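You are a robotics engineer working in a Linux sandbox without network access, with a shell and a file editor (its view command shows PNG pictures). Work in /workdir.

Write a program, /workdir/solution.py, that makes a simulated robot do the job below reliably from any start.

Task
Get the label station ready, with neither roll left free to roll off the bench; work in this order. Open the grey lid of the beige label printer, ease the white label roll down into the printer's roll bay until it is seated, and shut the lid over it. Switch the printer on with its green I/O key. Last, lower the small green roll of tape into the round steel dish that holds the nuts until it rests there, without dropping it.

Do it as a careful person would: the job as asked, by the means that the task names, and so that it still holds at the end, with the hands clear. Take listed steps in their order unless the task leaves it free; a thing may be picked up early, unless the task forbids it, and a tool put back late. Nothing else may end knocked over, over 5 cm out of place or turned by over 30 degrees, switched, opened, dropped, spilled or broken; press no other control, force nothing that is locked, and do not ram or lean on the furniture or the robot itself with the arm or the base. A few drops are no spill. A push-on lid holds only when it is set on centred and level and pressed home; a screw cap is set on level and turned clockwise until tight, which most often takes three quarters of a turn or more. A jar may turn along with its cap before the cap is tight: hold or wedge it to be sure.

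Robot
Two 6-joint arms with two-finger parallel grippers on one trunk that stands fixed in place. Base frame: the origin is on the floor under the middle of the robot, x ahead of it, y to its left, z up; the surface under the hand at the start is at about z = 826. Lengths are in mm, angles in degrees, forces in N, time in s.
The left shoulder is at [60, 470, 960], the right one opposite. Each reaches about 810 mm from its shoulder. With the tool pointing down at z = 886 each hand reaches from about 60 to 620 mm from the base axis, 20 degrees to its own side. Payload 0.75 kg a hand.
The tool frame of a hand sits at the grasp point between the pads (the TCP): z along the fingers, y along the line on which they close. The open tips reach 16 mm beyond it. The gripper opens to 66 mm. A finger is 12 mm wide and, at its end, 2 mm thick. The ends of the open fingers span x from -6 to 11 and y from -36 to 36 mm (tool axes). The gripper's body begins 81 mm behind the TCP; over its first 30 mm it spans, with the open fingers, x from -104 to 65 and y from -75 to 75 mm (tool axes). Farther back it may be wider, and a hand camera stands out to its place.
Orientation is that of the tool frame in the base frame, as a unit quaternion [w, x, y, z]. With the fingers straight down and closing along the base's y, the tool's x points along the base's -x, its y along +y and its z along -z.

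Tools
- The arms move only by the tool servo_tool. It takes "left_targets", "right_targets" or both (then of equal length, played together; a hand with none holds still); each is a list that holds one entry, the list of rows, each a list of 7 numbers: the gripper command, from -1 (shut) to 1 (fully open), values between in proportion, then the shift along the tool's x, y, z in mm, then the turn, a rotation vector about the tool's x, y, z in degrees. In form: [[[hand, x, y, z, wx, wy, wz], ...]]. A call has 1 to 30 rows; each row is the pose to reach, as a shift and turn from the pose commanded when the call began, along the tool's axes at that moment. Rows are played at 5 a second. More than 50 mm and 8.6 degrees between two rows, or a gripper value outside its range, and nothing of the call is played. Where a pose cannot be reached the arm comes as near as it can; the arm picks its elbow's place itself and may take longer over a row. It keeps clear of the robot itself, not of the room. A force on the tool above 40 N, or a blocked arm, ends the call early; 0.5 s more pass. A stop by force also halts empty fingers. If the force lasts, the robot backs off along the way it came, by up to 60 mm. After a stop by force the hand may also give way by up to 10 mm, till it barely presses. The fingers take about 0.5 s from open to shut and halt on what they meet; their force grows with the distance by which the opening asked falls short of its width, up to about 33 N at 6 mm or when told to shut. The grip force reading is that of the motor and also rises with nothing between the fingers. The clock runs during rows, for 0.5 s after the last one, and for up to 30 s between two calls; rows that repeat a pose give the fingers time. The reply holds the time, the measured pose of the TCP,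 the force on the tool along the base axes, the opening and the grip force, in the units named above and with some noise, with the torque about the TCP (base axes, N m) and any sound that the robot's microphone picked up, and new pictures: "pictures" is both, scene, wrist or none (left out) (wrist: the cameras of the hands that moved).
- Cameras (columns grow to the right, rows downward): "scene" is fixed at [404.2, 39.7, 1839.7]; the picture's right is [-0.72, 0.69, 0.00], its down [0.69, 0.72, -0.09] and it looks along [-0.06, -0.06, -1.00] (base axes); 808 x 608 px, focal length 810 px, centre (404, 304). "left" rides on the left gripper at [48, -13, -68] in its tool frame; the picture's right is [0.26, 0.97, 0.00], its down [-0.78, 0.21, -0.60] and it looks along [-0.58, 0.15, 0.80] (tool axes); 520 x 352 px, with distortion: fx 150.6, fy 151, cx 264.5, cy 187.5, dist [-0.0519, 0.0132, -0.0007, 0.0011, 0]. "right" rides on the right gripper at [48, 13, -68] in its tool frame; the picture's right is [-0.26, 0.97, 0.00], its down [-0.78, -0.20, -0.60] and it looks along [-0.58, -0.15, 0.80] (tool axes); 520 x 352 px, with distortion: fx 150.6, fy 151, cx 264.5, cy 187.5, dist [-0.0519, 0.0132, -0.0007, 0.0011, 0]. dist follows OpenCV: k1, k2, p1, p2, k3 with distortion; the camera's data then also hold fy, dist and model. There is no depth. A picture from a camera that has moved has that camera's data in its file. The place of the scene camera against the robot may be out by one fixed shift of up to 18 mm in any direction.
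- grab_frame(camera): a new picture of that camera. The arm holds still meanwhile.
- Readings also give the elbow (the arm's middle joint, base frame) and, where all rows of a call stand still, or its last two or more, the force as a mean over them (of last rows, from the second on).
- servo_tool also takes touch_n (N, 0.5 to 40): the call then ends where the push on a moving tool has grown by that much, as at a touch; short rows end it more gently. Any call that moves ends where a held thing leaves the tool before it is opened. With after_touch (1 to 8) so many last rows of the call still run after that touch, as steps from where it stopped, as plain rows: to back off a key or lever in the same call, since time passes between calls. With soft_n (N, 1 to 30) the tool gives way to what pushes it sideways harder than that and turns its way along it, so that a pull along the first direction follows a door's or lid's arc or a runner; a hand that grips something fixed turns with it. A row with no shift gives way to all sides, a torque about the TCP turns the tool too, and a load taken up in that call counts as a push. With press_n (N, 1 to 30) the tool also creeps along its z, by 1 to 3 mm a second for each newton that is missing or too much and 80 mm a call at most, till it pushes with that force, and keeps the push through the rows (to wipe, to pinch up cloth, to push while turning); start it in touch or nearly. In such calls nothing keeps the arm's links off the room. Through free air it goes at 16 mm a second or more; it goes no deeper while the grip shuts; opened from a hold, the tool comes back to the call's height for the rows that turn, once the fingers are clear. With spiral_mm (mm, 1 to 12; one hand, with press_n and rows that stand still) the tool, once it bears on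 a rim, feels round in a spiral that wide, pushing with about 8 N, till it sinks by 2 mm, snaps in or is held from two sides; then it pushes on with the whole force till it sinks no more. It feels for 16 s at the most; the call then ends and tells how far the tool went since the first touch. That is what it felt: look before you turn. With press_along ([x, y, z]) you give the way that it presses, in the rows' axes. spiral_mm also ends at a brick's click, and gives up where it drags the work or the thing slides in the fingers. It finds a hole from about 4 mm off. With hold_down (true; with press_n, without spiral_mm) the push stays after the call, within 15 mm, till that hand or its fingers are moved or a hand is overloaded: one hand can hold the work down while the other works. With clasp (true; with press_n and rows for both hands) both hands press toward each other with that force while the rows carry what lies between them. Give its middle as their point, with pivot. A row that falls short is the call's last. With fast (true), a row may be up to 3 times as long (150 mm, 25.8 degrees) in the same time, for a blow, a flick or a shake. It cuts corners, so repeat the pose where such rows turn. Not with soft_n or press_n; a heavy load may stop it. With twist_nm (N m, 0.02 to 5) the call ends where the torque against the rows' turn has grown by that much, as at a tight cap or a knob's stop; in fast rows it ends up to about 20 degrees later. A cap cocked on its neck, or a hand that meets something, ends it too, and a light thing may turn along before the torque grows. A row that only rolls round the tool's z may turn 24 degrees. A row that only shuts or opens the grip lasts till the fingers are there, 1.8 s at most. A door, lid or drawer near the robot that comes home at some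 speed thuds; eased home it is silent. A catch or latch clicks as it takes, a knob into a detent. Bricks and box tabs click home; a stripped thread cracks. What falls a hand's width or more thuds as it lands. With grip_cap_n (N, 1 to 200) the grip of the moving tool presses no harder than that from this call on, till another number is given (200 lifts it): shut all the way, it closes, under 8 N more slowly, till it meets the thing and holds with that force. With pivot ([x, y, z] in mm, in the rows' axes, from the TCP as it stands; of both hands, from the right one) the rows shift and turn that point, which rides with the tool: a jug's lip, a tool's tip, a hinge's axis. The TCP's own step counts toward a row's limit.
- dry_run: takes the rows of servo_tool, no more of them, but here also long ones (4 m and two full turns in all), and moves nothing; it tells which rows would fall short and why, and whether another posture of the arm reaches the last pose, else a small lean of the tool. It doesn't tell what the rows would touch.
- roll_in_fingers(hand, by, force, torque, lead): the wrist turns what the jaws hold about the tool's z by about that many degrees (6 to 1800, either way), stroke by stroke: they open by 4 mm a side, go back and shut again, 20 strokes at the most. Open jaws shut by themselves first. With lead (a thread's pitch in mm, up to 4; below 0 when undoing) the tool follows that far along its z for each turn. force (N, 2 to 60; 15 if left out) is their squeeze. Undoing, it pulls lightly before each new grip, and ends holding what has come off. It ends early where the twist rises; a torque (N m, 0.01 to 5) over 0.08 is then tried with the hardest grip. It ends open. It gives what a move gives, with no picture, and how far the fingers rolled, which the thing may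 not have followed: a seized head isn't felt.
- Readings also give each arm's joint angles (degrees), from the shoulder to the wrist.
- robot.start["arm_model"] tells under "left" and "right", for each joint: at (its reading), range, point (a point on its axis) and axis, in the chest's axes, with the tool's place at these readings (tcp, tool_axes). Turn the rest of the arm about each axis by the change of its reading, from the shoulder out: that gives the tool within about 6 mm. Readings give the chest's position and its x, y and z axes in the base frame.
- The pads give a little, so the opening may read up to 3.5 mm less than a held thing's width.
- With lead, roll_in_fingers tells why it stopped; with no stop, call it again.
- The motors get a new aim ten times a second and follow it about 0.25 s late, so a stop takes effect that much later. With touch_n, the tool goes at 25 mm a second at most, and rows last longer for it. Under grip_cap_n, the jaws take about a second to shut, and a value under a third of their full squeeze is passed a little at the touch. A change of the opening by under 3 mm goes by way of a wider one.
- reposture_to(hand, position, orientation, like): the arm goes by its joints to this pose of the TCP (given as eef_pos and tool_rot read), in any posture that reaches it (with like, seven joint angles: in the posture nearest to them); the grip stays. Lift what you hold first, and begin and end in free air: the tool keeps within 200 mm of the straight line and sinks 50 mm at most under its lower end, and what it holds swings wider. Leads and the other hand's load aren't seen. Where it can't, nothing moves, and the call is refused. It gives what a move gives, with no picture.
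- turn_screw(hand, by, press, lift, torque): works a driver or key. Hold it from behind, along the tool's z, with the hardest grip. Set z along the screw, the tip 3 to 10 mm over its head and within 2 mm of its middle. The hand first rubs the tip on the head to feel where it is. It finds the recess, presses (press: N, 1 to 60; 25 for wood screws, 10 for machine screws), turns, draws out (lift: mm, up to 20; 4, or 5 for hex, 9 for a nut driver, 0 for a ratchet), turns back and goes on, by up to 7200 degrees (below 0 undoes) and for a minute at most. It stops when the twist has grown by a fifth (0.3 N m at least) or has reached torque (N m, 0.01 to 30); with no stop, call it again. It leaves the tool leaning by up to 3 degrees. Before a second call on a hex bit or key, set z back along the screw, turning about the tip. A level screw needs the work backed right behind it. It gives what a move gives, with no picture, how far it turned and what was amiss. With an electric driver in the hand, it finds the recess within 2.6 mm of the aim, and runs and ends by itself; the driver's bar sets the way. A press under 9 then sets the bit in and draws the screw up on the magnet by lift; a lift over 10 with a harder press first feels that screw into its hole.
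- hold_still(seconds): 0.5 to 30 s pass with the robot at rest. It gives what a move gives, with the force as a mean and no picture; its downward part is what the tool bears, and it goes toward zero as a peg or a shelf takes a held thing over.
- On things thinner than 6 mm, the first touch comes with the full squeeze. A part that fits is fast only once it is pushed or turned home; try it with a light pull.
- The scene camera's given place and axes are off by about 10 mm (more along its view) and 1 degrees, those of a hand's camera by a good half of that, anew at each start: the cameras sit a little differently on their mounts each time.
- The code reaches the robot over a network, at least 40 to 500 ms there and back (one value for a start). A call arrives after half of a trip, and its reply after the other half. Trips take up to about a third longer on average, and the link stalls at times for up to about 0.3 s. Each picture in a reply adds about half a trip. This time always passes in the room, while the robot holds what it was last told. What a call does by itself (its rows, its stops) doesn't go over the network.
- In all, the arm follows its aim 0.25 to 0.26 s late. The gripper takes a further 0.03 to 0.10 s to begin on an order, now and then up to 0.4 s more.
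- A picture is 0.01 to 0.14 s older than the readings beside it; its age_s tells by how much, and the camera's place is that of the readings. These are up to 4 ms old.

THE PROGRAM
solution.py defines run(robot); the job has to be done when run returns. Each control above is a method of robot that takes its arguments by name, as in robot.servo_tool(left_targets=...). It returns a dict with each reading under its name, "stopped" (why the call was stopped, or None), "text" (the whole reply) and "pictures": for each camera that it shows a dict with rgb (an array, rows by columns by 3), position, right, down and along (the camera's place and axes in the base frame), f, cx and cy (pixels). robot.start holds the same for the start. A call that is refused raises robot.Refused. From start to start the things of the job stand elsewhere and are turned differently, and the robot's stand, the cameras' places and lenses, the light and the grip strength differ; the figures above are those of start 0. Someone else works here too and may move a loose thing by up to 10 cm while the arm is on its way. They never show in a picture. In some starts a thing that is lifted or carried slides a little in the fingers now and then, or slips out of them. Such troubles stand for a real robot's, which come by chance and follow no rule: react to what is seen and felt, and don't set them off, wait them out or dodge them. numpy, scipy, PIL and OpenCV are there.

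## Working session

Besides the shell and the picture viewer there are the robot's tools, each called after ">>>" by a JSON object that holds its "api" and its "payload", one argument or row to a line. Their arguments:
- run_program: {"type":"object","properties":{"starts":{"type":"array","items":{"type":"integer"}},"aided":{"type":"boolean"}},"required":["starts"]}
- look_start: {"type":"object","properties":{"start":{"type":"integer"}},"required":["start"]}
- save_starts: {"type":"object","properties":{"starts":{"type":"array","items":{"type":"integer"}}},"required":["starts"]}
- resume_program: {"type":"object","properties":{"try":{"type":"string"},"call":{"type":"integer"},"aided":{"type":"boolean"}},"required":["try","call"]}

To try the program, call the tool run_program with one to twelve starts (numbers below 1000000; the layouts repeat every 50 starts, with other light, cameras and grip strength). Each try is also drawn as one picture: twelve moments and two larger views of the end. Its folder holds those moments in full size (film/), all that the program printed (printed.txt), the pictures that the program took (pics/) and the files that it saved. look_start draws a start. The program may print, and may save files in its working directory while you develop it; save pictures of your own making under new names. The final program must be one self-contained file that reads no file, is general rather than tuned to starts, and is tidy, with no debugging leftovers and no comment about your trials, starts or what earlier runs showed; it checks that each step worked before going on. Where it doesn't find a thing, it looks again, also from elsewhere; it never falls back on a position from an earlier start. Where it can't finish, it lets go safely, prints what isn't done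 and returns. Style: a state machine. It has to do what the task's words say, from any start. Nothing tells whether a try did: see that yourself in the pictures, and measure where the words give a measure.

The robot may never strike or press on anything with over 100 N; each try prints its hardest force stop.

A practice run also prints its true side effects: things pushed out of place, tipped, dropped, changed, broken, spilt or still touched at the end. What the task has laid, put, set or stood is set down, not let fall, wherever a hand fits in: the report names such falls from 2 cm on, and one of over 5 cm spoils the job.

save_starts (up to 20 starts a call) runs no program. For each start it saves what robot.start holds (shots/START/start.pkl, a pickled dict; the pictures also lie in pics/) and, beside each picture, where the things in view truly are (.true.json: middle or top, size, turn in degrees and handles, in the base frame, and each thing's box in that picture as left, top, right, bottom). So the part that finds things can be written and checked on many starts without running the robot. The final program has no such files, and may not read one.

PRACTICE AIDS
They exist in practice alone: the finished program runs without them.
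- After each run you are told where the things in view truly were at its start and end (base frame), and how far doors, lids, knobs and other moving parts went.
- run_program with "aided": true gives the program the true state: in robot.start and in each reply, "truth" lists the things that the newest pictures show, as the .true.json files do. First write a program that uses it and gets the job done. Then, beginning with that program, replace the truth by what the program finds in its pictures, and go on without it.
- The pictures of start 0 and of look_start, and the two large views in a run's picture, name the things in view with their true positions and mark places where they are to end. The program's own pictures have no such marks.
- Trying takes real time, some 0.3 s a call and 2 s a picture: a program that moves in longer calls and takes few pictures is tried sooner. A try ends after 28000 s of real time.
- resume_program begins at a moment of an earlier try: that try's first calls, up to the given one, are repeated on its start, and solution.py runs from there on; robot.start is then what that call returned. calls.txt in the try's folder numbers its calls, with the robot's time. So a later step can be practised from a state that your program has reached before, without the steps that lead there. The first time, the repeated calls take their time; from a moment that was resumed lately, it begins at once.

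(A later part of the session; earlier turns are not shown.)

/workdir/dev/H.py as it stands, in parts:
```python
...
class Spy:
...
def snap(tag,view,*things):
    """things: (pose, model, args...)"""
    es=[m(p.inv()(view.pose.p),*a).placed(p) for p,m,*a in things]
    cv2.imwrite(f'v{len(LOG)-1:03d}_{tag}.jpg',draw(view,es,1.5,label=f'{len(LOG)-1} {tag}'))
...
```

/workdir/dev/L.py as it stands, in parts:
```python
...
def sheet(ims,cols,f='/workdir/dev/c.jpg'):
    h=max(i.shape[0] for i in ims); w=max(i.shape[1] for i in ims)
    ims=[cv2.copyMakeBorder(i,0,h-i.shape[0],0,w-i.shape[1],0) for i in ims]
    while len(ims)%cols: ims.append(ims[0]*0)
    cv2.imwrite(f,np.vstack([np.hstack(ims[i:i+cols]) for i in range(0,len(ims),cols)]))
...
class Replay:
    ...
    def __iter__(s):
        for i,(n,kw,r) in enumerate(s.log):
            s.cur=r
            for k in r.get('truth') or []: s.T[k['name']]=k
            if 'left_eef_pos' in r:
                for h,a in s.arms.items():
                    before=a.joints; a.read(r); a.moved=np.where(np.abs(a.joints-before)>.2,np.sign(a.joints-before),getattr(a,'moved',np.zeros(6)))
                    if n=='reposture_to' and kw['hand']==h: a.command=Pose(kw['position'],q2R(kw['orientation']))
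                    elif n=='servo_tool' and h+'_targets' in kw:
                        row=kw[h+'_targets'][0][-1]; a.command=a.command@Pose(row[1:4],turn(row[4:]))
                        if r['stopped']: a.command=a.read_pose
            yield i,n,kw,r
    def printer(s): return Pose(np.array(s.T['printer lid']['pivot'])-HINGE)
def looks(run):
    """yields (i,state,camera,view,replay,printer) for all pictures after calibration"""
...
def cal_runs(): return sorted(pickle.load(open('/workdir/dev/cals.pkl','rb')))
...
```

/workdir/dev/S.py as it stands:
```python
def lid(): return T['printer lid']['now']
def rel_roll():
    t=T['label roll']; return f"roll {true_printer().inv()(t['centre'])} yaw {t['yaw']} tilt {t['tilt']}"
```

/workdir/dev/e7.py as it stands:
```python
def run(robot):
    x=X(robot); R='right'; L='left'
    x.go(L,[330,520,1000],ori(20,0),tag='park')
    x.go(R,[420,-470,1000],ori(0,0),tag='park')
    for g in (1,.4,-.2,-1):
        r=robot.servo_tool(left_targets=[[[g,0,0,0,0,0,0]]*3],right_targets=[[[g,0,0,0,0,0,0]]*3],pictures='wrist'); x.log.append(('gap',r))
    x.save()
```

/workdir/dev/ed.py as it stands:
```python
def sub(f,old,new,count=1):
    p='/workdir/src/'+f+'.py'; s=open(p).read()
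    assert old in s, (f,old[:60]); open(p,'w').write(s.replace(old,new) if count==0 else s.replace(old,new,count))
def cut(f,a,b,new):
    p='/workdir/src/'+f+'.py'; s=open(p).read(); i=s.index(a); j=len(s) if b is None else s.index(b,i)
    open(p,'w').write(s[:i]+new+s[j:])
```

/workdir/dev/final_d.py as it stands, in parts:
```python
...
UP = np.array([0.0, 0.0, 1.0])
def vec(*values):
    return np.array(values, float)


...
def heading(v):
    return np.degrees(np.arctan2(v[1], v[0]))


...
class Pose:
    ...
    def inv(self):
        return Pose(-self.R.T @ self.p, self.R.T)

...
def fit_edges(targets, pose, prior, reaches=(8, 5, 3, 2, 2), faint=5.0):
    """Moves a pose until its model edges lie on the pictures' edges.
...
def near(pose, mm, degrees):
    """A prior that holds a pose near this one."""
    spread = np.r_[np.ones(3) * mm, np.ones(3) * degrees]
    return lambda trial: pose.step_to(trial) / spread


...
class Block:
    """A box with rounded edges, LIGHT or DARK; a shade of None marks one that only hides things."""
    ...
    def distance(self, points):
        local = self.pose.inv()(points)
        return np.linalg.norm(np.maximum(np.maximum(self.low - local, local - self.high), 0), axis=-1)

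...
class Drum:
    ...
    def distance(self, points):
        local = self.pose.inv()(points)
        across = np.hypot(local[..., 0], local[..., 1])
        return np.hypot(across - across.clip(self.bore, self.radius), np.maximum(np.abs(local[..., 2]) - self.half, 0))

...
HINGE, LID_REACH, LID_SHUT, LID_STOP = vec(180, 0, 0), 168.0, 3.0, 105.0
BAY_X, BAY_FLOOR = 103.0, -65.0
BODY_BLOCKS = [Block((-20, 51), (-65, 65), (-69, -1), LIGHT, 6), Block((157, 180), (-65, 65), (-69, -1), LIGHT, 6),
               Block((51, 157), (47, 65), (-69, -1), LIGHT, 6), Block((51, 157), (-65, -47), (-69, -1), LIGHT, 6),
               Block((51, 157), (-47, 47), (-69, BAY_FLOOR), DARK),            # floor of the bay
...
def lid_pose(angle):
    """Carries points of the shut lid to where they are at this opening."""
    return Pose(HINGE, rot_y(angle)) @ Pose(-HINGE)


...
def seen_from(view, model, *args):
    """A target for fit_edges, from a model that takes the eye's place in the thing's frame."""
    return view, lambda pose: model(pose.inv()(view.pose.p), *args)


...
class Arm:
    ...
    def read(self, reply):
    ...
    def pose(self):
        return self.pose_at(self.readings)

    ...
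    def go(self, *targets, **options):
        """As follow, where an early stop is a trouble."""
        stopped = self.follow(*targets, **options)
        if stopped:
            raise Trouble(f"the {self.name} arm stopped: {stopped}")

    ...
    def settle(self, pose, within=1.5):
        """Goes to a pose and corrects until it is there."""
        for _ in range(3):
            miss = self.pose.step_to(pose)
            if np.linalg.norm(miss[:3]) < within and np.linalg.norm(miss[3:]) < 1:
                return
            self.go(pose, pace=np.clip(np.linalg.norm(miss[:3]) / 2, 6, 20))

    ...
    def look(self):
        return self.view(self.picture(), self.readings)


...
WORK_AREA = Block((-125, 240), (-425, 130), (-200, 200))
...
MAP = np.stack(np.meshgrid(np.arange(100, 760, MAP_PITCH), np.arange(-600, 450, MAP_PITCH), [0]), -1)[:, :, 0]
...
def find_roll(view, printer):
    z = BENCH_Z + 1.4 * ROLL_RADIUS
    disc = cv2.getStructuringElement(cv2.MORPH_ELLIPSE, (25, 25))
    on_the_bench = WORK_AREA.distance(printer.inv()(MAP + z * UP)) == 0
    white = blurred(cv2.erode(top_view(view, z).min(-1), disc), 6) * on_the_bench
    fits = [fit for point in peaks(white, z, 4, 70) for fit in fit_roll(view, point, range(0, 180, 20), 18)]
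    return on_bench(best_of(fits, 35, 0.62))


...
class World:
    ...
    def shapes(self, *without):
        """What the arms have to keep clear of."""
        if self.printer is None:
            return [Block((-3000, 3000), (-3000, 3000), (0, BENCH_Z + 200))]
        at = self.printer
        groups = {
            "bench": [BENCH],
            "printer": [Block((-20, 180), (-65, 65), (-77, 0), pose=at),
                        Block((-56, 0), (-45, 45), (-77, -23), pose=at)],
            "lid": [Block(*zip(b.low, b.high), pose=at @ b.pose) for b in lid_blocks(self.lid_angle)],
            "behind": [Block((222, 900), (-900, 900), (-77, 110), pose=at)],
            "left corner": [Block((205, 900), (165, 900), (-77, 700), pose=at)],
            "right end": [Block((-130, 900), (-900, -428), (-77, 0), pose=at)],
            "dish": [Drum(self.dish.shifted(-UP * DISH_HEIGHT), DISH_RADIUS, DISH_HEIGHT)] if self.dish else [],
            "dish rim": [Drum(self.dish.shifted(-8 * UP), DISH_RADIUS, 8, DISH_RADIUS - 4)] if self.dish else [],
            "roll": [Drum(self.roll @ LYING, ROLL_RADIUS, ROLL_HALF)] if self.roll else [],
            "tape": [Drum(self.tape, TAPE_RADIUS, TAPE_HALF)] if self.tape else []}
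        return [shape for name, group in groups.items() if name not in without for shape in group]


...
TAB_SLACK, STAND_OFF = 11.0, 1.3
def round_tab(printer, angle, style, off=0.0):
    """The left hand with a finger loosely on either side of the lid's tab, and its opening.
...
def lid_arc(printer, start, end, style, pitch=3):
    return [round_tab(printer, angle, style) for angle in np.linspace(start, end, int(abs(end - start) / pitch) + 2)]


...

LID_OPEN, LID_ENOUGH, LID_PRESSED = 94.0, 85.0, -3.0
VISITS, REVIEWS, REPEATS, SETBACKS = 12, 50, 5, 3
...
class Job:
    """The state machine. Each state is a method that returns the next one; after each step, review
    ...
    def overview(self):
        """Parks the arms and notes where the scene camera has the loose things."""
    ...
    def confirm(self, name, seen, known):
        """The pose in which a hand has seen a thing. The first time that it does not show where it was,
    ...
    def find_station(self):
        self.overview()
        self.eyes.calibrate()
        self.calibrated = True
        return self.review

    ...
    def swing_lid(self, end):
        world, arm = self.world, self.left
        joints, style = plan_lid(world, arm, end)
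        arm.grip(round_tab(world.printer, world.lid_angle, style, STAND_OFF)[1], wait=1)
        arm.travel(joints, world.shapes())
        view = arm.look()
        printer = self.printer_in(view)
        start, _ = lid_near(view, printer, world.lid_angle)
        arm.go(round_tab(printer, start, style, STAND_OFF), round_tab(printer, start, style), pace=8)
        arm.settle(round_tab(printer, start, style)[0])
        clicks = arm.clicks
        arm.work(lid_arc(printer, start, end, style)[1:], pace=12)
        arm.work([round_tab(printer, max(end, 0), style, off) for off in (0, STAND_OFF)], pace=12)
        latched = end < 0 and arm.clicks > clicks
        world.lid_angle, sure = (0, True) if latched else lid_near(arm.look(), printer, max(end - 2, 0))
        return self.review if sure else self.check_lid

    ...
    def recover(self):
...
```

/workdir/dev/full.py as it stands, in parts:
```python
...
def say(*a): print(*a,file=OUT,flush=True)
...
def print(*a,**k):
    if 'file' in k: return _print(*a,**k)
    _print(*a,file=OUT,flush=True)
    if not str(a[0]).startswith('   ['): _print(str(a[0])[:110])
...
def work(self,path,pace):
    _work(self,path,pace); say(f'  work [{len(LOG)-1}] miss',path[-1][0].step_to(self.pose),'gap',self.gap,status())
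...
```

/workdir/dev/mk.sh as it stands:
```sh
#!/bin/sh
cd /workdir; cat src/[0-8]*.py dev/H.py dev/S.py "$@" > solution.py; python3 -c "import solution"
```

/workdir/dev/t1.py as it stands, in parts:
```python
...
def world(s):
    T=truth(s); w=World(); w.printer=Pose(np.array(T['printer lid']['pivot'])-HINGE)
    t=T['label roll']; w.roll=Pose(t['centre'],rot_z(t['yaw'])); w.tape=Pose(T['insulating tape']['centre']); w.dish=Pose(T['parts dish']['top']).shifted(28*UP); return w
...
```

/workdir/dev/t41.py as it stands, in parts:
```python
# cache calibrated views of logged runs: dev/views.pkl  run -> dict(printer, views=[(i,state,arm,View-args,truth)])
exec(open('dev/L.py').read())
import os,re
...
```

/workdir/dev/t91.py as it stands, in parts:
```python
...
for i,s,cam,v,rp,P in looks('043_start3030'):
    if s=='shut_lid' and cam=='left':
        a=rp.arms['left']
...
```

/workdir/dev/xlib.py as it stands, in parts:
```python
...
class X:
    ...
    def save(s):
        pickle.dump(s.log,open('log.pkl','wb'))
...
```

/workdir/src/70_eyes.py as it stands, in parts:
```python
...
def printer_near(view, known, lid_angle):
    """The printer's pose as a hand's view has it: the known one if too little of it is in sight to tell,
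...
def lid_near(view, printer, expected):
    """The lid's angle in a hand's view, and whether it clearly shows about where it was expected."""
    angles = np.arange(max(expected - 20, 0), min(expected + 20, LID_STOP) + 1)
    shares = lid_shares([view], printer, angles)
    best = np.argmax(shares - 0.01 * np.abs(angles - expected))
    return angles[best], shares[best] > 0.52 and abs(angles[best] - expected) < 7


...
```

View /workdir/dev/c.jpg

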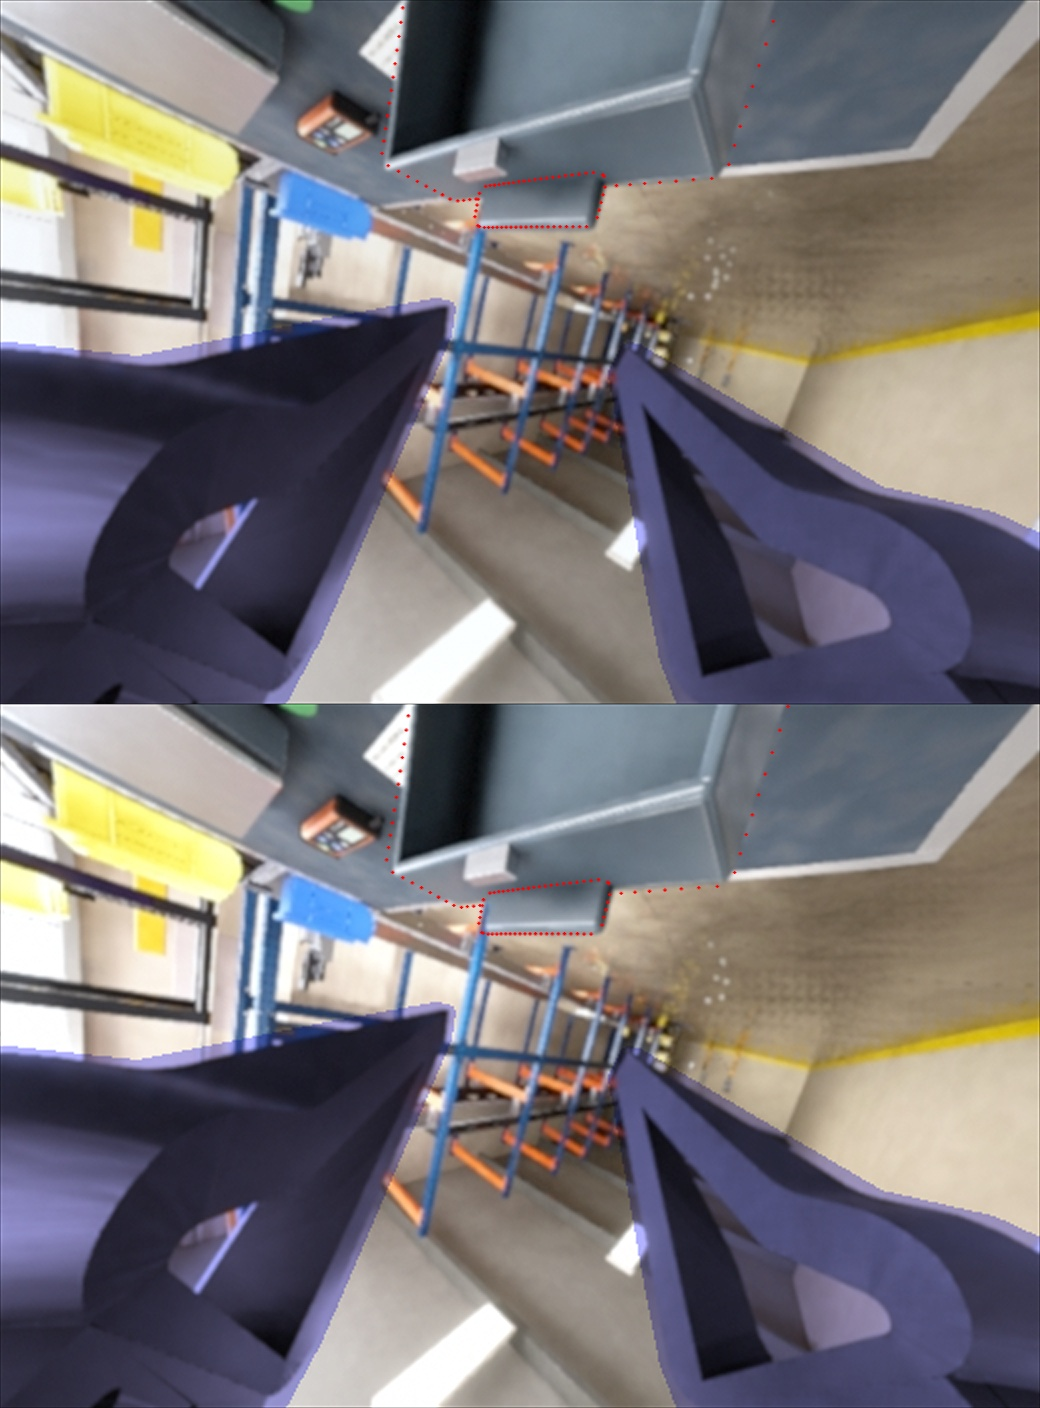

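```bash
cd /workdir && python - <<'E'
exec(open('dev/L.py').read())
ims=[cv2.imread(f'runs/042_start3030/film/{n}.png') for n in ('08_233s','09_263s')]+[cv2.imread(f'runs/042_start3030/pics/{n}.png') for n in ('109_scene','129_scene')]
print([i.shape for i in ims])
sheet(ims,2)
E
cat > dev/t92.py <<'E'
exec(open('dev/L.py').read())
from multiprocessing import Pool
cv2.setNumThreads(1)
def as_angle(P,pose,ang):
    tab=P.inv()((pose@lid_pose(ang))([24,0,32])); return heading((vec(24,0,32)-HINGE)[[0,2]])-heading((tab-HINGE)[[0,2]]), np.linalg.norm((tab-HINGE)[[0,2]])-np.linalg.norm((vec(24,0,32)-HINGE)[[0,2]]),tab[1]
def f(run):
    try:
        for i,s,cam,v,rp,P in looks(run):
            if s=='shut_lid' and cam=='left':
                lidat=lambda k:([t['now'] for t in rp.log[k][2].get('truth') or [] if t['name']=='printer lid']+[np.nan])[0]
                tr=lidat(i)
                if not tr>60: return
                P2=printer_near(v,P,tr) or P
                est,_=lid_near(v,P2,round(tr-1.5))
                fs=[(fit_edges([seen_from(v,lid_outline,a)],P2,near(P2,2,.3),(5,3,2),3),a) for a in est+np.arange(-2,3)]
                ft,a=max(fs,key=lambda x:x[0].fitting)
                ja=as_angle(P2,ft.pose,a)
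                seq=[]
                for k in range(i+1,i+7):
                    n,kw,r=rp.log[k]
                    if n!='servo_tool' or len(kw['left_targets'][0])>=25: break
                    seq.append(lidat(k))
                return f"{run:16s} P{np.round(rp.printer().p[:2])} true {tr:5.1f} est {est:4.0f} joint {ja[0]:5.1f} rad {ja[1]:4.1f} y {ja[2]:4.1f} {ft.fitting}/{ft.tried} after {np.round(np.array(seq)-tr,1)}"
    except Exception as e: return run+repr(e)
with Pool(2) as p:
    for r in p.imap(f,cal_runs()):
        if r: print(r)
E
python dev/t92.py
```

```text
[(400, 640, 3), (400, 640, 3), (608, 808, 3), (608, 808, 3)]
018_start1       P[305. 145.] true  91.4 est   91 joint  91.4 rad  0.7 y -2.5 60/93 after [0.  0.1]
018_start12      P[405. 145.] true  91.1 est   90 joint  90.5 rad -0.4 y  0.7 59/89 after [0. 0.]
018_start2       P[355.  95.] true  92.2 est   91 joint  91.8 rad -1.1 y -0.8 62/88 after [0.3 0.6 0.8 0.8]
018_start3       P[355.  95.] true  93.0 est   93 joint  93.2 rad -0.4 y -1.3 70/96 after [0.]
018_start4       P[305. 145.] true  92.7 est   93 joint  92.6 rad -0.1 y -0.3 67/96 after [0.]
018_start5       P[355.  95.] true  92.1 est   92 joint  92.4 rad -0.3 y -0.6 67/91 after [0.]
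018_start6       P[355. 145.] true  92.7 est   91 joint  90.8 rad  0.3 y -1.9 59/93 after [1.  0.3 0.1 0.1]
018_start8       P[355. 145.] true  92.3 est   91 joint  91.9 rad  0.7 y  2.0 70/90 after [0. 0. 0. 0.]
019_start13      P[305. 145.] true  92.4 est   92 joint  92.5 rad  1.8 y  0.2 82/94 after [1.6 1.6 1.7 1.7]
019_start14      P[355.  95.] true  91.4 est   92 joint  91.7 rad -1.1 y -1.0 75/92 after [0.2]
019_start15      P[355.  45.] true  92.0 est   92 joint  91.8 rad -0.6 y -1.6 58/90 after [0.9 0.9 0.9 0.8]
019_start7       P[405.  45.] true  92.9 est   92 joint  92.1 rad -0.4 y  2.1 59/93 after [0.1]
019_start9       P[355.  45.] true  90.9 est   90 joint  90.5 rad  1.5 y -0.0 56/83 after [0. 0.]
020_start10      P[405.  95.] true  92.6 est   92 joint  92.2 rad  0.7 y  1.4 73/93 after [0.4 0.4 0.4 0.3]
020_start11      P[405.  95.] true  92.6 est   92 joint  91.7 rad  0.7 y -2.5 79/94 after [0.6 0.7 0.7 0.7]
020_start14      P[355.  95.] true  92.1 est   92 joint  92.3 rad -0.8 y -0.6 69/91 after [0. 0.]
020_start16      P[405. 145.] true  91.7 est   91 joint  91.1 rad  0.9 y -0.8 71/90 after [0.3 0. ]
020_start17      P[305.  95.] true  93.8 est   94 joint  93.7 rad -1.9 y  0.5 85/102 after [0. 0.]
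020_start18      P[355.  45.] true  92.3 est   92 joint  92.6 rad -0.6 y -1.9 73/91 after [0.3 0.2 0.3 0.2]
020_start19      P[405.  95.] true  93.2 est   93 joint  93.4 rad -0.3 y  0.0 80/100 after [0.8 0.9 0.9 1.3]
020_start2       P[355.  95.] true  92.9 est   92 joint  92.3 rad -1.1 y  0.7 59/86 after [1.  1.1 1.1 1.1]
021_start54      P[305. 145.] true  93.4 est   93 joint  93.2 rad -1.3 y  0.5 66/95 after [0.5 0.7 0.6 0.4]
021_start56      P[355. 145.] true  92.6 est   93 joint  93.0 rad  0.5 y -0.9 83/92 after [ 0.1  0.1 -0.3 -0.1]
021_start58      P[355. 145.] true  91.8 est   91 joint  91.8 rad -0.3 y -0.6 73/98 after [0.  0.1]
021_start59      P[355.  45.] true  93.5 est   94 joint  93.4 rad  0.6 y -0.6 63/93 after [ 0.  -0.1 -0.1  0. ]
021_start62      P[405. 145.] true  92.4 est   91 joint  91.7 rad -1.5 y -1.6 55/78 after [0.  0.  0.  0.1]
021_start63      P[305. 145.] true  92.0 est   92 joint  91.9 rad -1.0 y -1.1 82/90 after [0.7 1.2 1.6 1.6]
021_start65      P[355.  45.] true  93.6 est   94 joint  93.5 rad -0.0 y -1.1 70/100 after [0.6 1.1 0.7 0.7]
022_start60      P[405.  95.] true  93.3 est   93 joint  92.8 rad  0.2 y  0.4 79/89 after [0.3 0.5 0.5 0.4]
022_start62      P[405. 145.] true  92.1 est   92 joint  93.1 rad -0.5 y  1.3 65/90 after [ 0.  -0.2]
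022_start9       P[355.  45.] true  91.8 est   91 joint  90.8 rad -0.8 y  0.7 66/84 after [ 0.  -1.2 -0.8 -0.8]
027_start101     P[305. 145.] true  91.4 est   90 joint  89.8 rad -0.2 y -1.6 62/91 after [0.4 0.4 0.4 0.4]
027_start103     P[355.  95.] true  93.2 est   94 joint  93.7 rad -1.1 y -1.5 73/96 after [0.2 0.4]
027_start105     P[355.  95.] true  92.8 est   91 joint  91.3 rad -0.0 y -0.5 81/96 after [0.1]
027_start108     P[355. 145.] true  92.3 est   91 joint  91.4 rad -1.0 y -0.5 52/91 after [0.]
027_start109     P[355.  45.] true  92.0 est   91 joint  91.2 rad -0.5 y  0.6 64/89 after [0.1 0. ]
027_start200     P[405.  45.] true  92.1 est   92 joint  91.7 rad  0.5 y  2.0 68/85 after [ 0.  -0.2]
027_start57      P[405.  45.] true  92.3 est   92 joint  92.6 rad -0.7 y  1.2 71/95 after [ 0.  -0.4]
035_start33      P[355. 145.] true  94.1 est   93 joint  92.9 rad -1.8 y  0.1 62/93 after [1.5 1.6 1.1]
035_start34      P[355.  45.] true  92.9 est   93 joint  92.7 rad  0.2 y  1.2 73/97 after [0.  0.  0.  0.1]
035_start37      P[355. 145.] true  91.7 est   90 joint  92.0 rad -2.4 y -0.9 61/88 after [0.3 0.3 0.  0. ]
035_start42      P[305.  45.] true  93.2 est   93 joint  93.6 rad -1.5 y -2.2 82/103 after [-0.1]
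040_start101     P[305. 145.] true  91.9 est   90 joint  89.4 rad  0.6 y  0.6 62/91 after [0.7 0.8 0.7 0.6]
040_start103     P[355.  95.] true  93.1 est   93 joint  92.7 rad -0.7 y -2.1 82/98 after [0.1]
040_start105     P[355.  95.] true  92.6 est   91 joint  91.8 rad -0.4 y -1.6 73/95 after [0.4 0.3]
040_start108     P[355. 145.] true  92.4 est   92 joint  91.9 rad  0.3 y -1.0 65/92 after [0.]
040_start46      P[355.  95.] true  93.8 est   94 joint  94.3 rad  0.7 y  1.8 76/93 after [0.4 0.4 0.7 0.7]
043_start3030    P[355. 145.] true  92.6 est   91 joint  91.7 rad -1.4 y -0.9 67/93 after [ 0.1  0.1  0.1 -0.2]
```

View /workdir/dev/c.jpg

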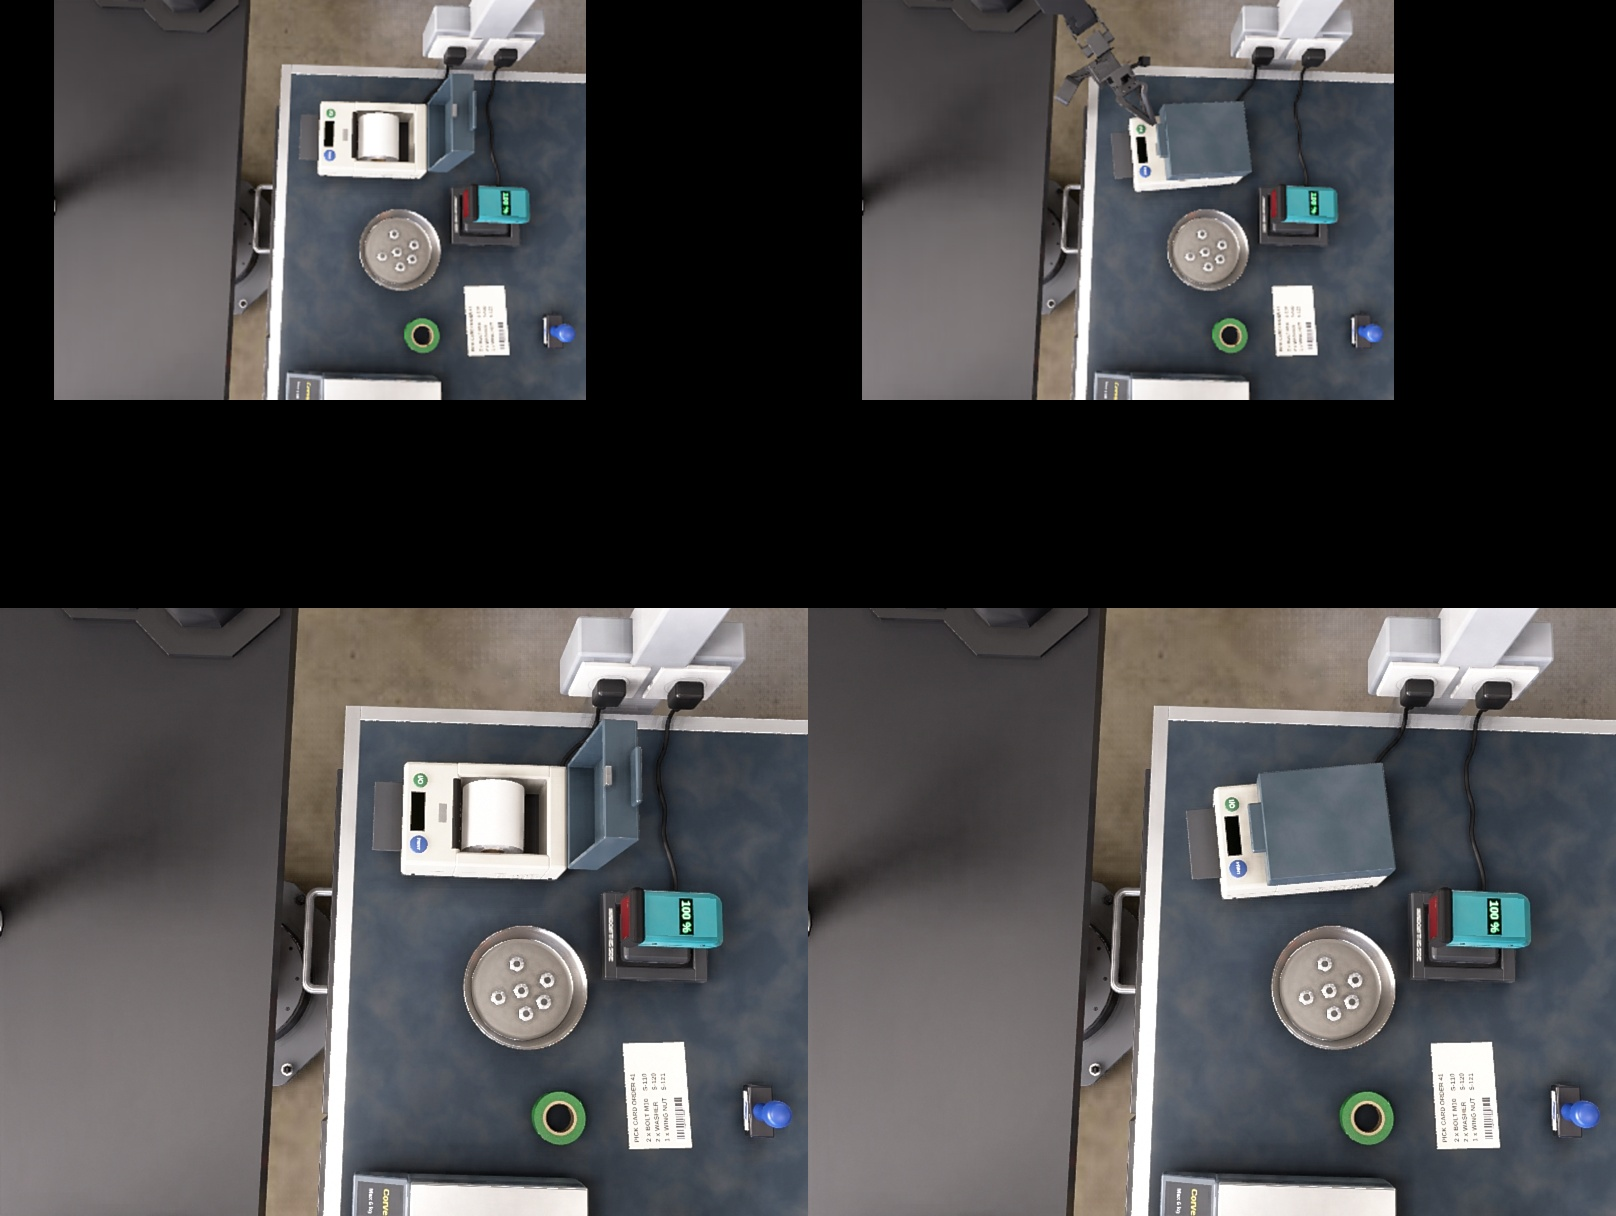

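```bash
cd /workdir && python - <<'E'
exec(open('dev/ed.py').read())
sub('45_find','''    on_the_bench = WORK_AREA.distance(printer.inv()(MAP + z * UP)) == 0
''','''    places = printer.inv()(MAP + z * UP)
    on_the_bench = (WORK_AREA.distance(places) == 0) & (Block(*PRINTER_BODY).distance(places) > 20)
''')
sub('30_models','''BAY_X, BAY_FLOOR = 103.0, -65.0
''','''BAY_X, BAY_FLOOR = 103.0, -65.0
PRINTER_BODY, PRINTER_TRAY = ((-20, 180), (-65, 65), (-77, 0)), ((-56, 0), (-45, 45), (-77, -23))
''')
sub('50_world','''[Block((-20, 180), (-65, 65), (-77, 0), pose=at),
                        Block((-56, 0), (-45, 45), (-77, -23), pose=at)],''','''[Block(*PRINTER_BODY, pose=at), Block(*PRINTER_TRAY, pose=at)],''')
cut('80_job','''        start, _ = lid_near(view, printer, world.lid_angle)''','''        arm.work([round_tab(printer, max(end, 0)''','''        start, _ = lid_near(view, printer, world.lid_angle)
        stand_off, at_tab = (round_tab(printer, start, style, off)[0] for off in (STAND_OFF, 0))
        arm.go(stand_off, at_tab, pace=8)
        arm.settle(at_tab)
        world.lid_angle, _ = lid_near(arm.look(), printer, start)
        self.confirm("lid", abs(world.lid_angle - start) < LID_NUDGED, True)
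        clicks = arm.clicks
        arm.work(lid_arc(printer, world.lid_angle, end, style), pace=12)
''')
sub('80_job','LID_OPEN, LID_ENOUGH, LID_PRESSED = 94.0, 85.0, -3.0','LID_OPEN, LID_ENOUGH, LID_PRESSED, LID_NUDGED = 94.0, 85.0, -3.0, 5.0')
E
cat > dev/lidcyc.py <<'E'
# practice probe: open and shut the lid several times, with a wrong first estimate of its angle
ERR=[0]; _ln=lid_near
def lid_near(v,p,e):
    a,s=_ln(v,p,e); a=min(max(a+ERR[0],0),105); ERR[0]=0
    snap('lid',v,(p,lid_outline,a)); return a,s
def run(robot):
    robot=Spy(robot); job=Job(robot)
    try:
        job.find_station()
        for err in (0,-3,3,-5):
            for st,e in ((job.open_lid,0),(job.shut_lid,err)):
                if st==job.open_lid and job.world.lid_angle>80: continue
                job.overview(); ERR[0]=e; say('-- injected',e)
                try: nxt=st(); say('next',nxt.__name__)
                except Trouble as t: say('TROUBLE',t); job.recover()
                t=T['label printer']; say('printer',t['centre'],t['yaw'],'lid',lid())
    finally: save()
E
dev/mk.sh dev/full.py dev/lidcyc.py
```

```text
(no output)
```

>>> {"api": "run_program", "payload": {
  "starts": [3030,13,9,62,42],
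  "aided": true
}}

```text
start 3030: the program ran to its end; ended at 417 s after 193 calls; force stops 0; side effects: none; picture: runs/048_start3030/film.png
truly, at the start (base frame, mm): printer lid middle [457.0, 145.0, 928.0], turned to -0.0 degrees (shut 0.0, open 105.0); label roll middle [344.0, -148.0, 864.0], turned -60.0 degrees; printer power key middle [355.0, 185.0, 901.0], slid to -0.0 (shut 0.0, open 2.0); insulating tape middle [536.0, -215.0, 835.0], turned 129.0 degrees; parts dish top [490.0, -60.0, 840.0], turned -90.0 degrees; print key middle [355.0, 105.0, 901.0], slid to -0.0 (shut 0.0, open 2.0); label printer middle [417.0, 145.0, 864.0], turned -90.0 degrees; nut middle [460.0, -72.0, 844.0], turned 25.0 degrees; nut middle [482.0, -30.0, 844.0], turned -21.0 degrees; nut middle [488.0, -63.0, 844.0], turned 2.0 degrees; nut middle [494.0, -91.0, 844.0], turned -90.0 degrees; steel parts dish middle [490.0, -60.0, 847.0], turned -90.0 degrees; nut middle [516.0, -76.0, 844.0], turned -67.0 degrees; nut middle [520.0, -49.0, 844.0], turned -44.0 degrees
truly, at the end (base frame, mm): printer lid middle [564.0, 145.0, 979.0], turned to 93.0 degrees (shut 0.0, open 105.0); label roll middle [344.0, -148.0, 864.0], turned -60.0 degrees; printer's roll bay top [457.0, 145.0, 838.0], turned -90.0 degrees; printer power key middle [355.0, 185.0, 901.0], slid to -0.0 (shut 0.0, open 2.0); insulating tape middle [536.0, -215.0, 835.0], turned 129.0 degrees; parts dish top [490.0, -60.0, 840.0], turned -90.0 degrees; label printer plug middle [585.0, 313.0, 906.0], turned 0.0 degrees; label printer middle [417.0, 145.0, 864.0], turned -90.0 degrees; label printer cord middle [559.0, 236.0, 836.0]; scanner charger plug middle [680.0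, 313.0, 906.0], turned 0.0 degrees; barcode scanner middle [638.0, 10.0, 922.0], turned -90.0 degrees; print key middle [355.0, 105.0, 901.0], slid to -0.0 (shut 0.0, open 2.0); scale power key middle [322.0, -510.0, 869.0], slid to -0.0 (shut 0.0, open 2.0); tare key middle [322.0, -550.0, 869.0], slid to -0.0 (shut 0.0, open 2.0); scanner charger cord middle [678.0, 199.0, 834.0]; nut middle [482.0, -30.0, 844.0], turned -21.0 degrees
truly, parts that move: printer lid turns from 0 (shut) to 105 (open) degrees: -0 at the start, -0 to 94.1 on the way, 93 at the end; printer power key slides from 0 (shut) to 2 (open) mm: -0 at the start, -0 to -0 on the way, -0 at the end; print key slides from 0 (shut) to 2 (open) mm: -0 at the start, -0 to -0 on the way, -0 at the end; scale power key slides from 0 (shut) to 2 (open) mm: -0 at the start, -0 to -0 on the way, -0 at the end; tare key slides from 0 (shut) to 2 (open) mm: -0 at the start, -0 to -0 on the way, -0 at the end; scanner trigger slides from 0 (shut) to 4 (open) mm: -0 at the start, -0 to -0 on the way, -0 at the end; left bench drawer slides from 0 (shut) to 360 (open) mm: 0 at the start, 0 to 0 on the way, 0 at the end

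start 13: the program ran to its end; ended at 415 s after 188 calls; force stops 0; side effects: none; picture: runs/048_start13/film.png
truly, at the start (base frame, mm): printer lid middle [407.0, 145.0, 928.0], turned to -0.0 degrees (shut 0.0, open 105.0); label roll middle [276.0, -38.0, 864.0], turned -36.0 degrees; printer power key middle [305.0, 185.0, 901.0], slid to -0.0 (shut 0.0, open 2.0); insulating tape middle [320.0, -205.0, 835.0], turned 70.0 degrees; parts dish top [440.0, -60.0, 840.0], turned -90.0 degrees; print key middle [305.0, 105.0, 901.0], slid to -0.0 (shut 0.0, open 2.0); scale power key middle [272.0, -510.0, 869.0], slid to -0.0 (shut 0.0, open 2.0); tare key middle [272.0, -550.0, 869.0], slid to -0.0 (shut 0.0, open 2.0); parts scale middle [375.0, -435.0, 863.0], turned -90.0 degrees; label printer middle [367.0, 145.0, 864.0], turned -90.0 degrees; label printer plug middle [535.0, 313.0, 906.0], turned 0.0 degrees; label printer cord middle [509.0, 237.0, 836.0]; nut middle [432.0, -30.0, 844.0], turned -21.0 degrees; barcode scanner middle [588.0, 10.0, 922.0], turned -90.0 degrees; come key middle [607.0, -470.0, 854.0], slid to -0.0 (shut 0.0, open 2.0); down key middle [607.0, -504.0, 854.0], slid to -0.0 (shut 0.0, open 2.0)
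truly, at the end (base frame, mm): printer lid middle [515.0, 145.0, 979.0], turned to 93.8 degrees (shut 0.0, open 105.0); label roll middle [276.0, -38.0, 864.0], turned -36.0 degrees; printer's roll bay top [407.0, 145.0, 838.0], turned -90.0 degrees; printer power key middle [305.0, 185.0, 901.0], slid to -0.0 (shut 0.0, open 2.0); insulating tape middle [320.0, -205.0, 835.0], turned 70.0 degrees; parts dish top [440.0, -60.0, 840.0], turned -90.0 degrees; label printer plug middle [535.0, 313.0, 906.0], turned 0.0 degrees; label printer middle [367.0, 145.0, 864.0], turned -90.0 degrees; scanner charger plug middle [630.0, 313.0, 906.0], turned 0.0 degrees; barcode scanner middle [588.0, 10.0, 922.0], turned -90.0 degrees; label printer cord middle [509.0, 237.0, 836.0]; print key middle [305.0, 105.0, 901.0], slid to -0.0 (shut 0.0, open 2.0); scale power key middle [272.0, -510.0, 869.0], slid to -0.0 (shut 0.0, open 2.0); tare key middle [272.0, -550.0, 869.0], slid to -0.0 (shut 0.0, open 2.0); scanner charger cord middle [628.0, 199.0, 834.0]; parts scale middle [375.0, -435.0, 863.0], turned -90.0 degrees
truly, parts that move: printer lid turns from 0 (shut) to 105 (open) degrees: -0 at the start, -0 to 94.7 on the way, 93.8 at the end; printer power key slides from 0 (shut) to 2 (open) mm: -0 at the start, -0 to -0 on the way, -0 at the end; print key slides from 0 (shut) to 2 (open) mm: -0 at the start, -0 to -0 on the way, -0 at the end; scale power key slides from 0 (shut) to 2 (open) mm: -0 at the start, -0 to -0 on the way, -0 at the end; tare key slides from 0 (shut) to 2 (open) mm: -0 at the start, -0 to -0 on the way, -0 at the end; come key slides from 0 (shut) to 2 (open) mm: -0 at the start, -0 to -0 on the way, -0 at the end; down key slides from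 0 (shut) to 2 (open) mm: -0 at the start, -0 to -0 on the way, -0 at the end; remote power key slides from 0 (shut) to 2 (open) mm: -0 at the start, -0 to -0 on the way, -0 at the end

start 9: the program ran to its end; ended at 377 s after 194 calls; force stops 0; side effects: none; picture: runs/048_start9/film.png
truly, at the start (base frame, mm): printer lid middle [457.0, 45.0, 928.0], turned to -0.0 degrees (shut 0.0, open 105.0); label roll middle [354.0, -152.0, 864.0], turned 15.0 degrees; printer power key middle [355.0, 85.0, 901.0], slid to -0.0 (shut 0.0, open 2.0); insulating tape middle [328.0, -307.0, 835.0], turned -130.0 degrees; parts dish top [490.0, -160.0, 840.0], turned -90.0 degrees; print key middle [355.0, 5.0, 901.0], slid to -0.0 (shut 0.0, open 2.0); label printer middle [417.0, 45.0, 864.0], turned -90.0 degrees; nut middle [460.0, -172.0, 844.0], turned 25.0 degrees; nut middle [482.0, -130.0, 844.0], turned -21.0 degrees; nut middle [488.0, -163.0, 844.0], turned 2.0 degrees; steel parts dish middle [490.0, -160.0, 847.0], turned -90.0 degrees; nut middle [494.0, -191.0, 844.0], turned -90.0 degrees; nut middle [516.0, -176.0, 844.0], turned -67.0 degrees; nut middle [520.0, -149.0, 844.0], turned -44.0 degrees; label printer plug middle [585.0, 213.0, 906.0], turned 0.0 degrees; label printer cord middle [559.0, 137.0, 836.0]
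truly, at the end (base frame, mm): printer lid middle [563.0, 45.0, 980.0], turned to 92.2 degrees (shut 0.0, open 105.0); label roll middle [354.0, -152.0, 864.0], turned 15.0 degrees; printer's roll bay top [457.0, 45.0, 838.0], turned -90.0 degrees; printer power key middle [355.0, 85.0, 901.0], slid to -0.0 (shut 0.0, open 2.0); insulating tape middle [328.0, -307.0, 835.0], turned -130.0 degrees; parts dish top [490.0, -160.0, 840.0], turned -90.0 degrees; label printer plug middle [585.0, 213.0, 906.0], turned 0.0 degrees; label printer middle [417.0, 45.0, 864.0], turned -90.0 degrees; label printer cord middle [559.0, 137.0, 836.0]; scanner charger plug middle [680.0, 213.0, 906.0], turned 0.0 degrees; barcode scanner middle [638.0, -90.0, 922.0], turned -90.0 degrees; print key middle [355.0, 5.0, 901.0], slid to -0.0 (shut 0.0, open 2.0); scanner charger cord middle [678.0, 99.0, 834.0]; scale power key middle [322.0, -610.0, 869.0], slid to -0.0 (shut 0.0, open 2.0); tare key middle [322.0, -650.0, 869.0], slid to -0.0 (shut 0.0, open 2.0); nut middle [482.0, -130.0, 844.0], turned -21.0 degrees
truly, parts that move: printer lid turns from 0 (shut) to 105 (open) degrees: -0 at the start, -0 to 94.3 on the way, 92.2 at the end; printer power key slides from 0 (shut) to 2 (open) mm: -0 at the start, -0 to -0 on the way, -0 at the end; print key slides from 0 (shut) to 2 (open) mm: -0 at the start, -0 to -0 on the way, -0 at the end; scale power key slides from 0 (shut) to 2 (open) mm: -0 at the start, -0 to -0 on the way, -0 at the end; tare key slides from 0 (shut) to 2 (open) mm: -0 at the start, -0 to -0 on the way, -0 at the end; scanner trigger slides from 0 (shut) to 4 (open) mm: -0 at the start, -0 to -0 on the way, -0 at the end; left bench drawer slides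 from 0 (shut) to 360 (open) mm: 0 at the start, 0 to 0 on the way, 0 at the end

start 62: the program ran to its end; ended at 412 s after 193 calls; force stops 0; side effects: none; picture: runs/048_start62/film.png
truly, at the start (base frame, mm): printer lid middle [507.0, 145.0, 928.0], turned to -0.0 degrees (shut 0.0, open 105.0); label roll middle [343.0, -84.0, 864.0], turned 120.0 degrees; printer power key middle [405.0, 185.0, 901.0], slid to -0.0 (shut 0.0, open 2.0); insulating tape middle [532.0, -192.0, 835.0], turned 66.0 degrees; parts dish top [540.0, -60.0, 840.0], turned -90.0 degrees; print key middle [405.0, 105.0, 901.0], slid to -0.0 (shut 0.0, open 2.0); label printer middle [467.0, 145.0, 864.0], turned -90.0 degrees; nut middle [510.0, -72.0, 844.0], turned 25.0 degrees; nut middle [538.0, -63.0, 844.0], turned 2.0 degrees; nut middle [532.0, -30.0, 844.0], turned -21.0 degrees; nut middle [544.0, -91.0, 844.0], turned -90.0 degrees; steel parts dish middle [540.0, -60.0, 847.0], turned -90.0 degrees; nut middle [566.0, -76.0, 844.0], turned -67.0 degrees; nut middle [570.0, -49.0, 844.0], turned -44.0 degrees
truly, at the end (base frame, mm): printer lid middle [617.0, 145.0, 978.0], turned to 94.8 degrees (shut 0.0, open 105.0); label roll middle [343.0, -84.0, 864.0], turned 120.0 degrees; printer's roll bay top [507.0, 145.0, 838.0], turned -90.0 degrees; printer power key middle [405.0, 185.0, 901.0], slid to -0.0 (shut 0.0, open 2.0); insulating tape middle [532.0, -192.0, 835.0], turned 66.0 degrees; parts dish top [540.0, -60.0, 840.0], turned -90.0 degrees; label printer plug middle [635.0, 313.0, 906.0], turned 0.0 degrees; label printer middle [467.0, 145.0, 864.0], turned -90.0 degrees; barcode scanner middle [688.0, 10.0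, 922.0], turned -90.0 degrees; label printer cord middle [609.0, 237.0, 836.0]; print key middle [405.0, 105.0, 901.0], slid to -0.0 (shut 0.0, open 2.0); scale power key middle [372.0, -510.0, 869.0], slid to -0.0 (shut 0.0, open 2.0); tare key middle [372.0, -550.0, 869.0], slid to -0.0 (shut 0.0, open 2.0); scanner charger middle [705.0, 10.0, 838.0], turned -90.0 degrees; nut middle [532.0, -30.0, 844.0], turned -21.0 degrees; nut middle [570.0, -49.0, 844.0], turned -44.0 degrees
truly, parts that move: printer lid turns from 0 (shut) to 105 (open) degrees: -0 at the start, -0 to 94.8 on the way, 94.8 at the end; printer power key slides from 0 (shut) to 2 (open) mm: -0 at the start, -0 to -0 on the way, -0 at the end; print key slides from 0 (shut) to 2 (open) mm: -0 at the start, -0 to -0 on the way, -0 at the end; scale power key slides from 0 (shut) to 2 (open) mm: -0 at the start, -0 to -0 on the way, -0 at the end; tare key slides from 0 (shut) to 2 (open) mm: -0 at the start, -0 to -0 on the way, -0 at the end; scanner trigger slides from 0 (shut) to 4 (open) mm: -0 at the start, -0 to -0 on the way, -0 at the end; left bench drawer slides from 0 (shut) to 360 (open) mm: 0 at the start, 0 to 0 on the way, 0 at the end

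start 42: the program ran to its end; ended at 370 s after 172 calls; force stops 0; side effects: none; picture: runs/048_start42/film.png
truly, at the start (base frame, mm): printer lid middle [407.0, 45.0, 928.0], turned to -0.0 degrees (shut 0.0, open 105.0); label roll middle [289.0, -191.0, 864.0], turned -165.0 degrees; printer's roll bay top [408.0, 45.0, 838.0], turned -90.0 degrees; printer power key middle [305.0, 85.0, 901.0], slid to -0.0 (shut 0.0, open 2.0); insulating tape middle [295.0, -312.0, 835.0], turned 57.0 degrees; parts dish top [440.0, -160.0, 840.0], turned -90.0 degrees; print key middle [305.0, 5.0, 901.0], slid to -0.0 (shut 0.0, open 2.0); nut middle [410.0, -172.0, 844.0], turned 25.0 degrees; nut middle [444.0, -191.0, 844.0], turned -90.0 degrees; nut middle [438.0, -163.0, 844.0], turned 2.0 degrees; nut middle [432.0, -130.0, 844.0], turned -21.0 degrees; steel parts dish middle [440.0, -160.0, 847.0], turned -90.0 degrees; nut middle [466.0, -176.0, 844.0], turned -67.0 degrees; nut middle [470.0, -149.0, 844.0], turned -44.0 degrees; barcode scanner middle [588.0, -90.0, 922.0], turned -90.0 degrees; label printer middle [367.0, 45.0, 864.0], turned -90.0 degrees
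truly, at the end (base frame, mm): printer lid middle [407.0, 45.0, 928.0], turned to -0.0 degrees (shut 0.0, open 105.0); label roll middle [289.0, -191.0, 864.0], turned -165.0 degrees; printer power key middle [305.0, 85.0, 901.0], slid to -0.0 (shut 0.0, open 2.0); insulating tape middle [295.0, -312.0, 835.0], turned 57.0 degrees; parts dish top [440.0, -160.0, 840.0], turned -90.0 degrees; print key middle [305.0, 5.0, 901.0], slid to -0.0 (shut 0.0, open 2.0); label printer middle [367.0, 45.0, 864.0], turned -90.0 degrees; label printer cord middle [509.0, 136.0, 836.0]; nut middle [432.0, -130.0, 844.0], turned -21.0 degrees; label printer plug middle [535.0, 213.0, 906.0], turned 0.0 degrees; scale power key middle [272.0, -610.0, 869.0], slid to -0.0 (shut 0.0, open 2.0); nut middle [410.0, -172.0, 844.0], turned 25.0 degrees; tare key middle [272.0, -650.0, 869.0], slid to -0.0 (shut 0.0, open 2.0); nut middle [438.0, -163.0, 844.0], turned 2.0 degrees; steel parts dish middle [440.0, -160.0, 847.0], turned -90.0 degrees; parts scale middle [375.0, -535.0, 863.0], turned -90.0 degrees
truly, parts that move: printer lid turns from 0 (shut) to 105 (open) degrees: -0 at the start, -0 to 93.6 on the way, -0 at the end; printer power key slides from 0 (shut) to 2 (open) mm: -0 at the start, -0 to -0 on the way, -0 at the end; print key slides from 0 (shut) to 2 (open) mm: -0 at the start, -0 to -0 on the way, -0 at the end; scale power key slides from 0 (shut) to 2 (open) mm: -0 at the start, -0 to -0 on the way, -0 at the end; tare key slides from 0 (shut) to 2 (open) mm: -0 at the start, -0 to -0 on the way, -0 at the end; scanner trigger slides from 0 (shut) to 4 (open) mm: -0 at the start, -0 to -0 on the way, -0 at the end; left bench drawer slides from 0 (shut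) to 360 (open) mm: 0 at the start, 0 to 0 on the way, 0 at the end
```

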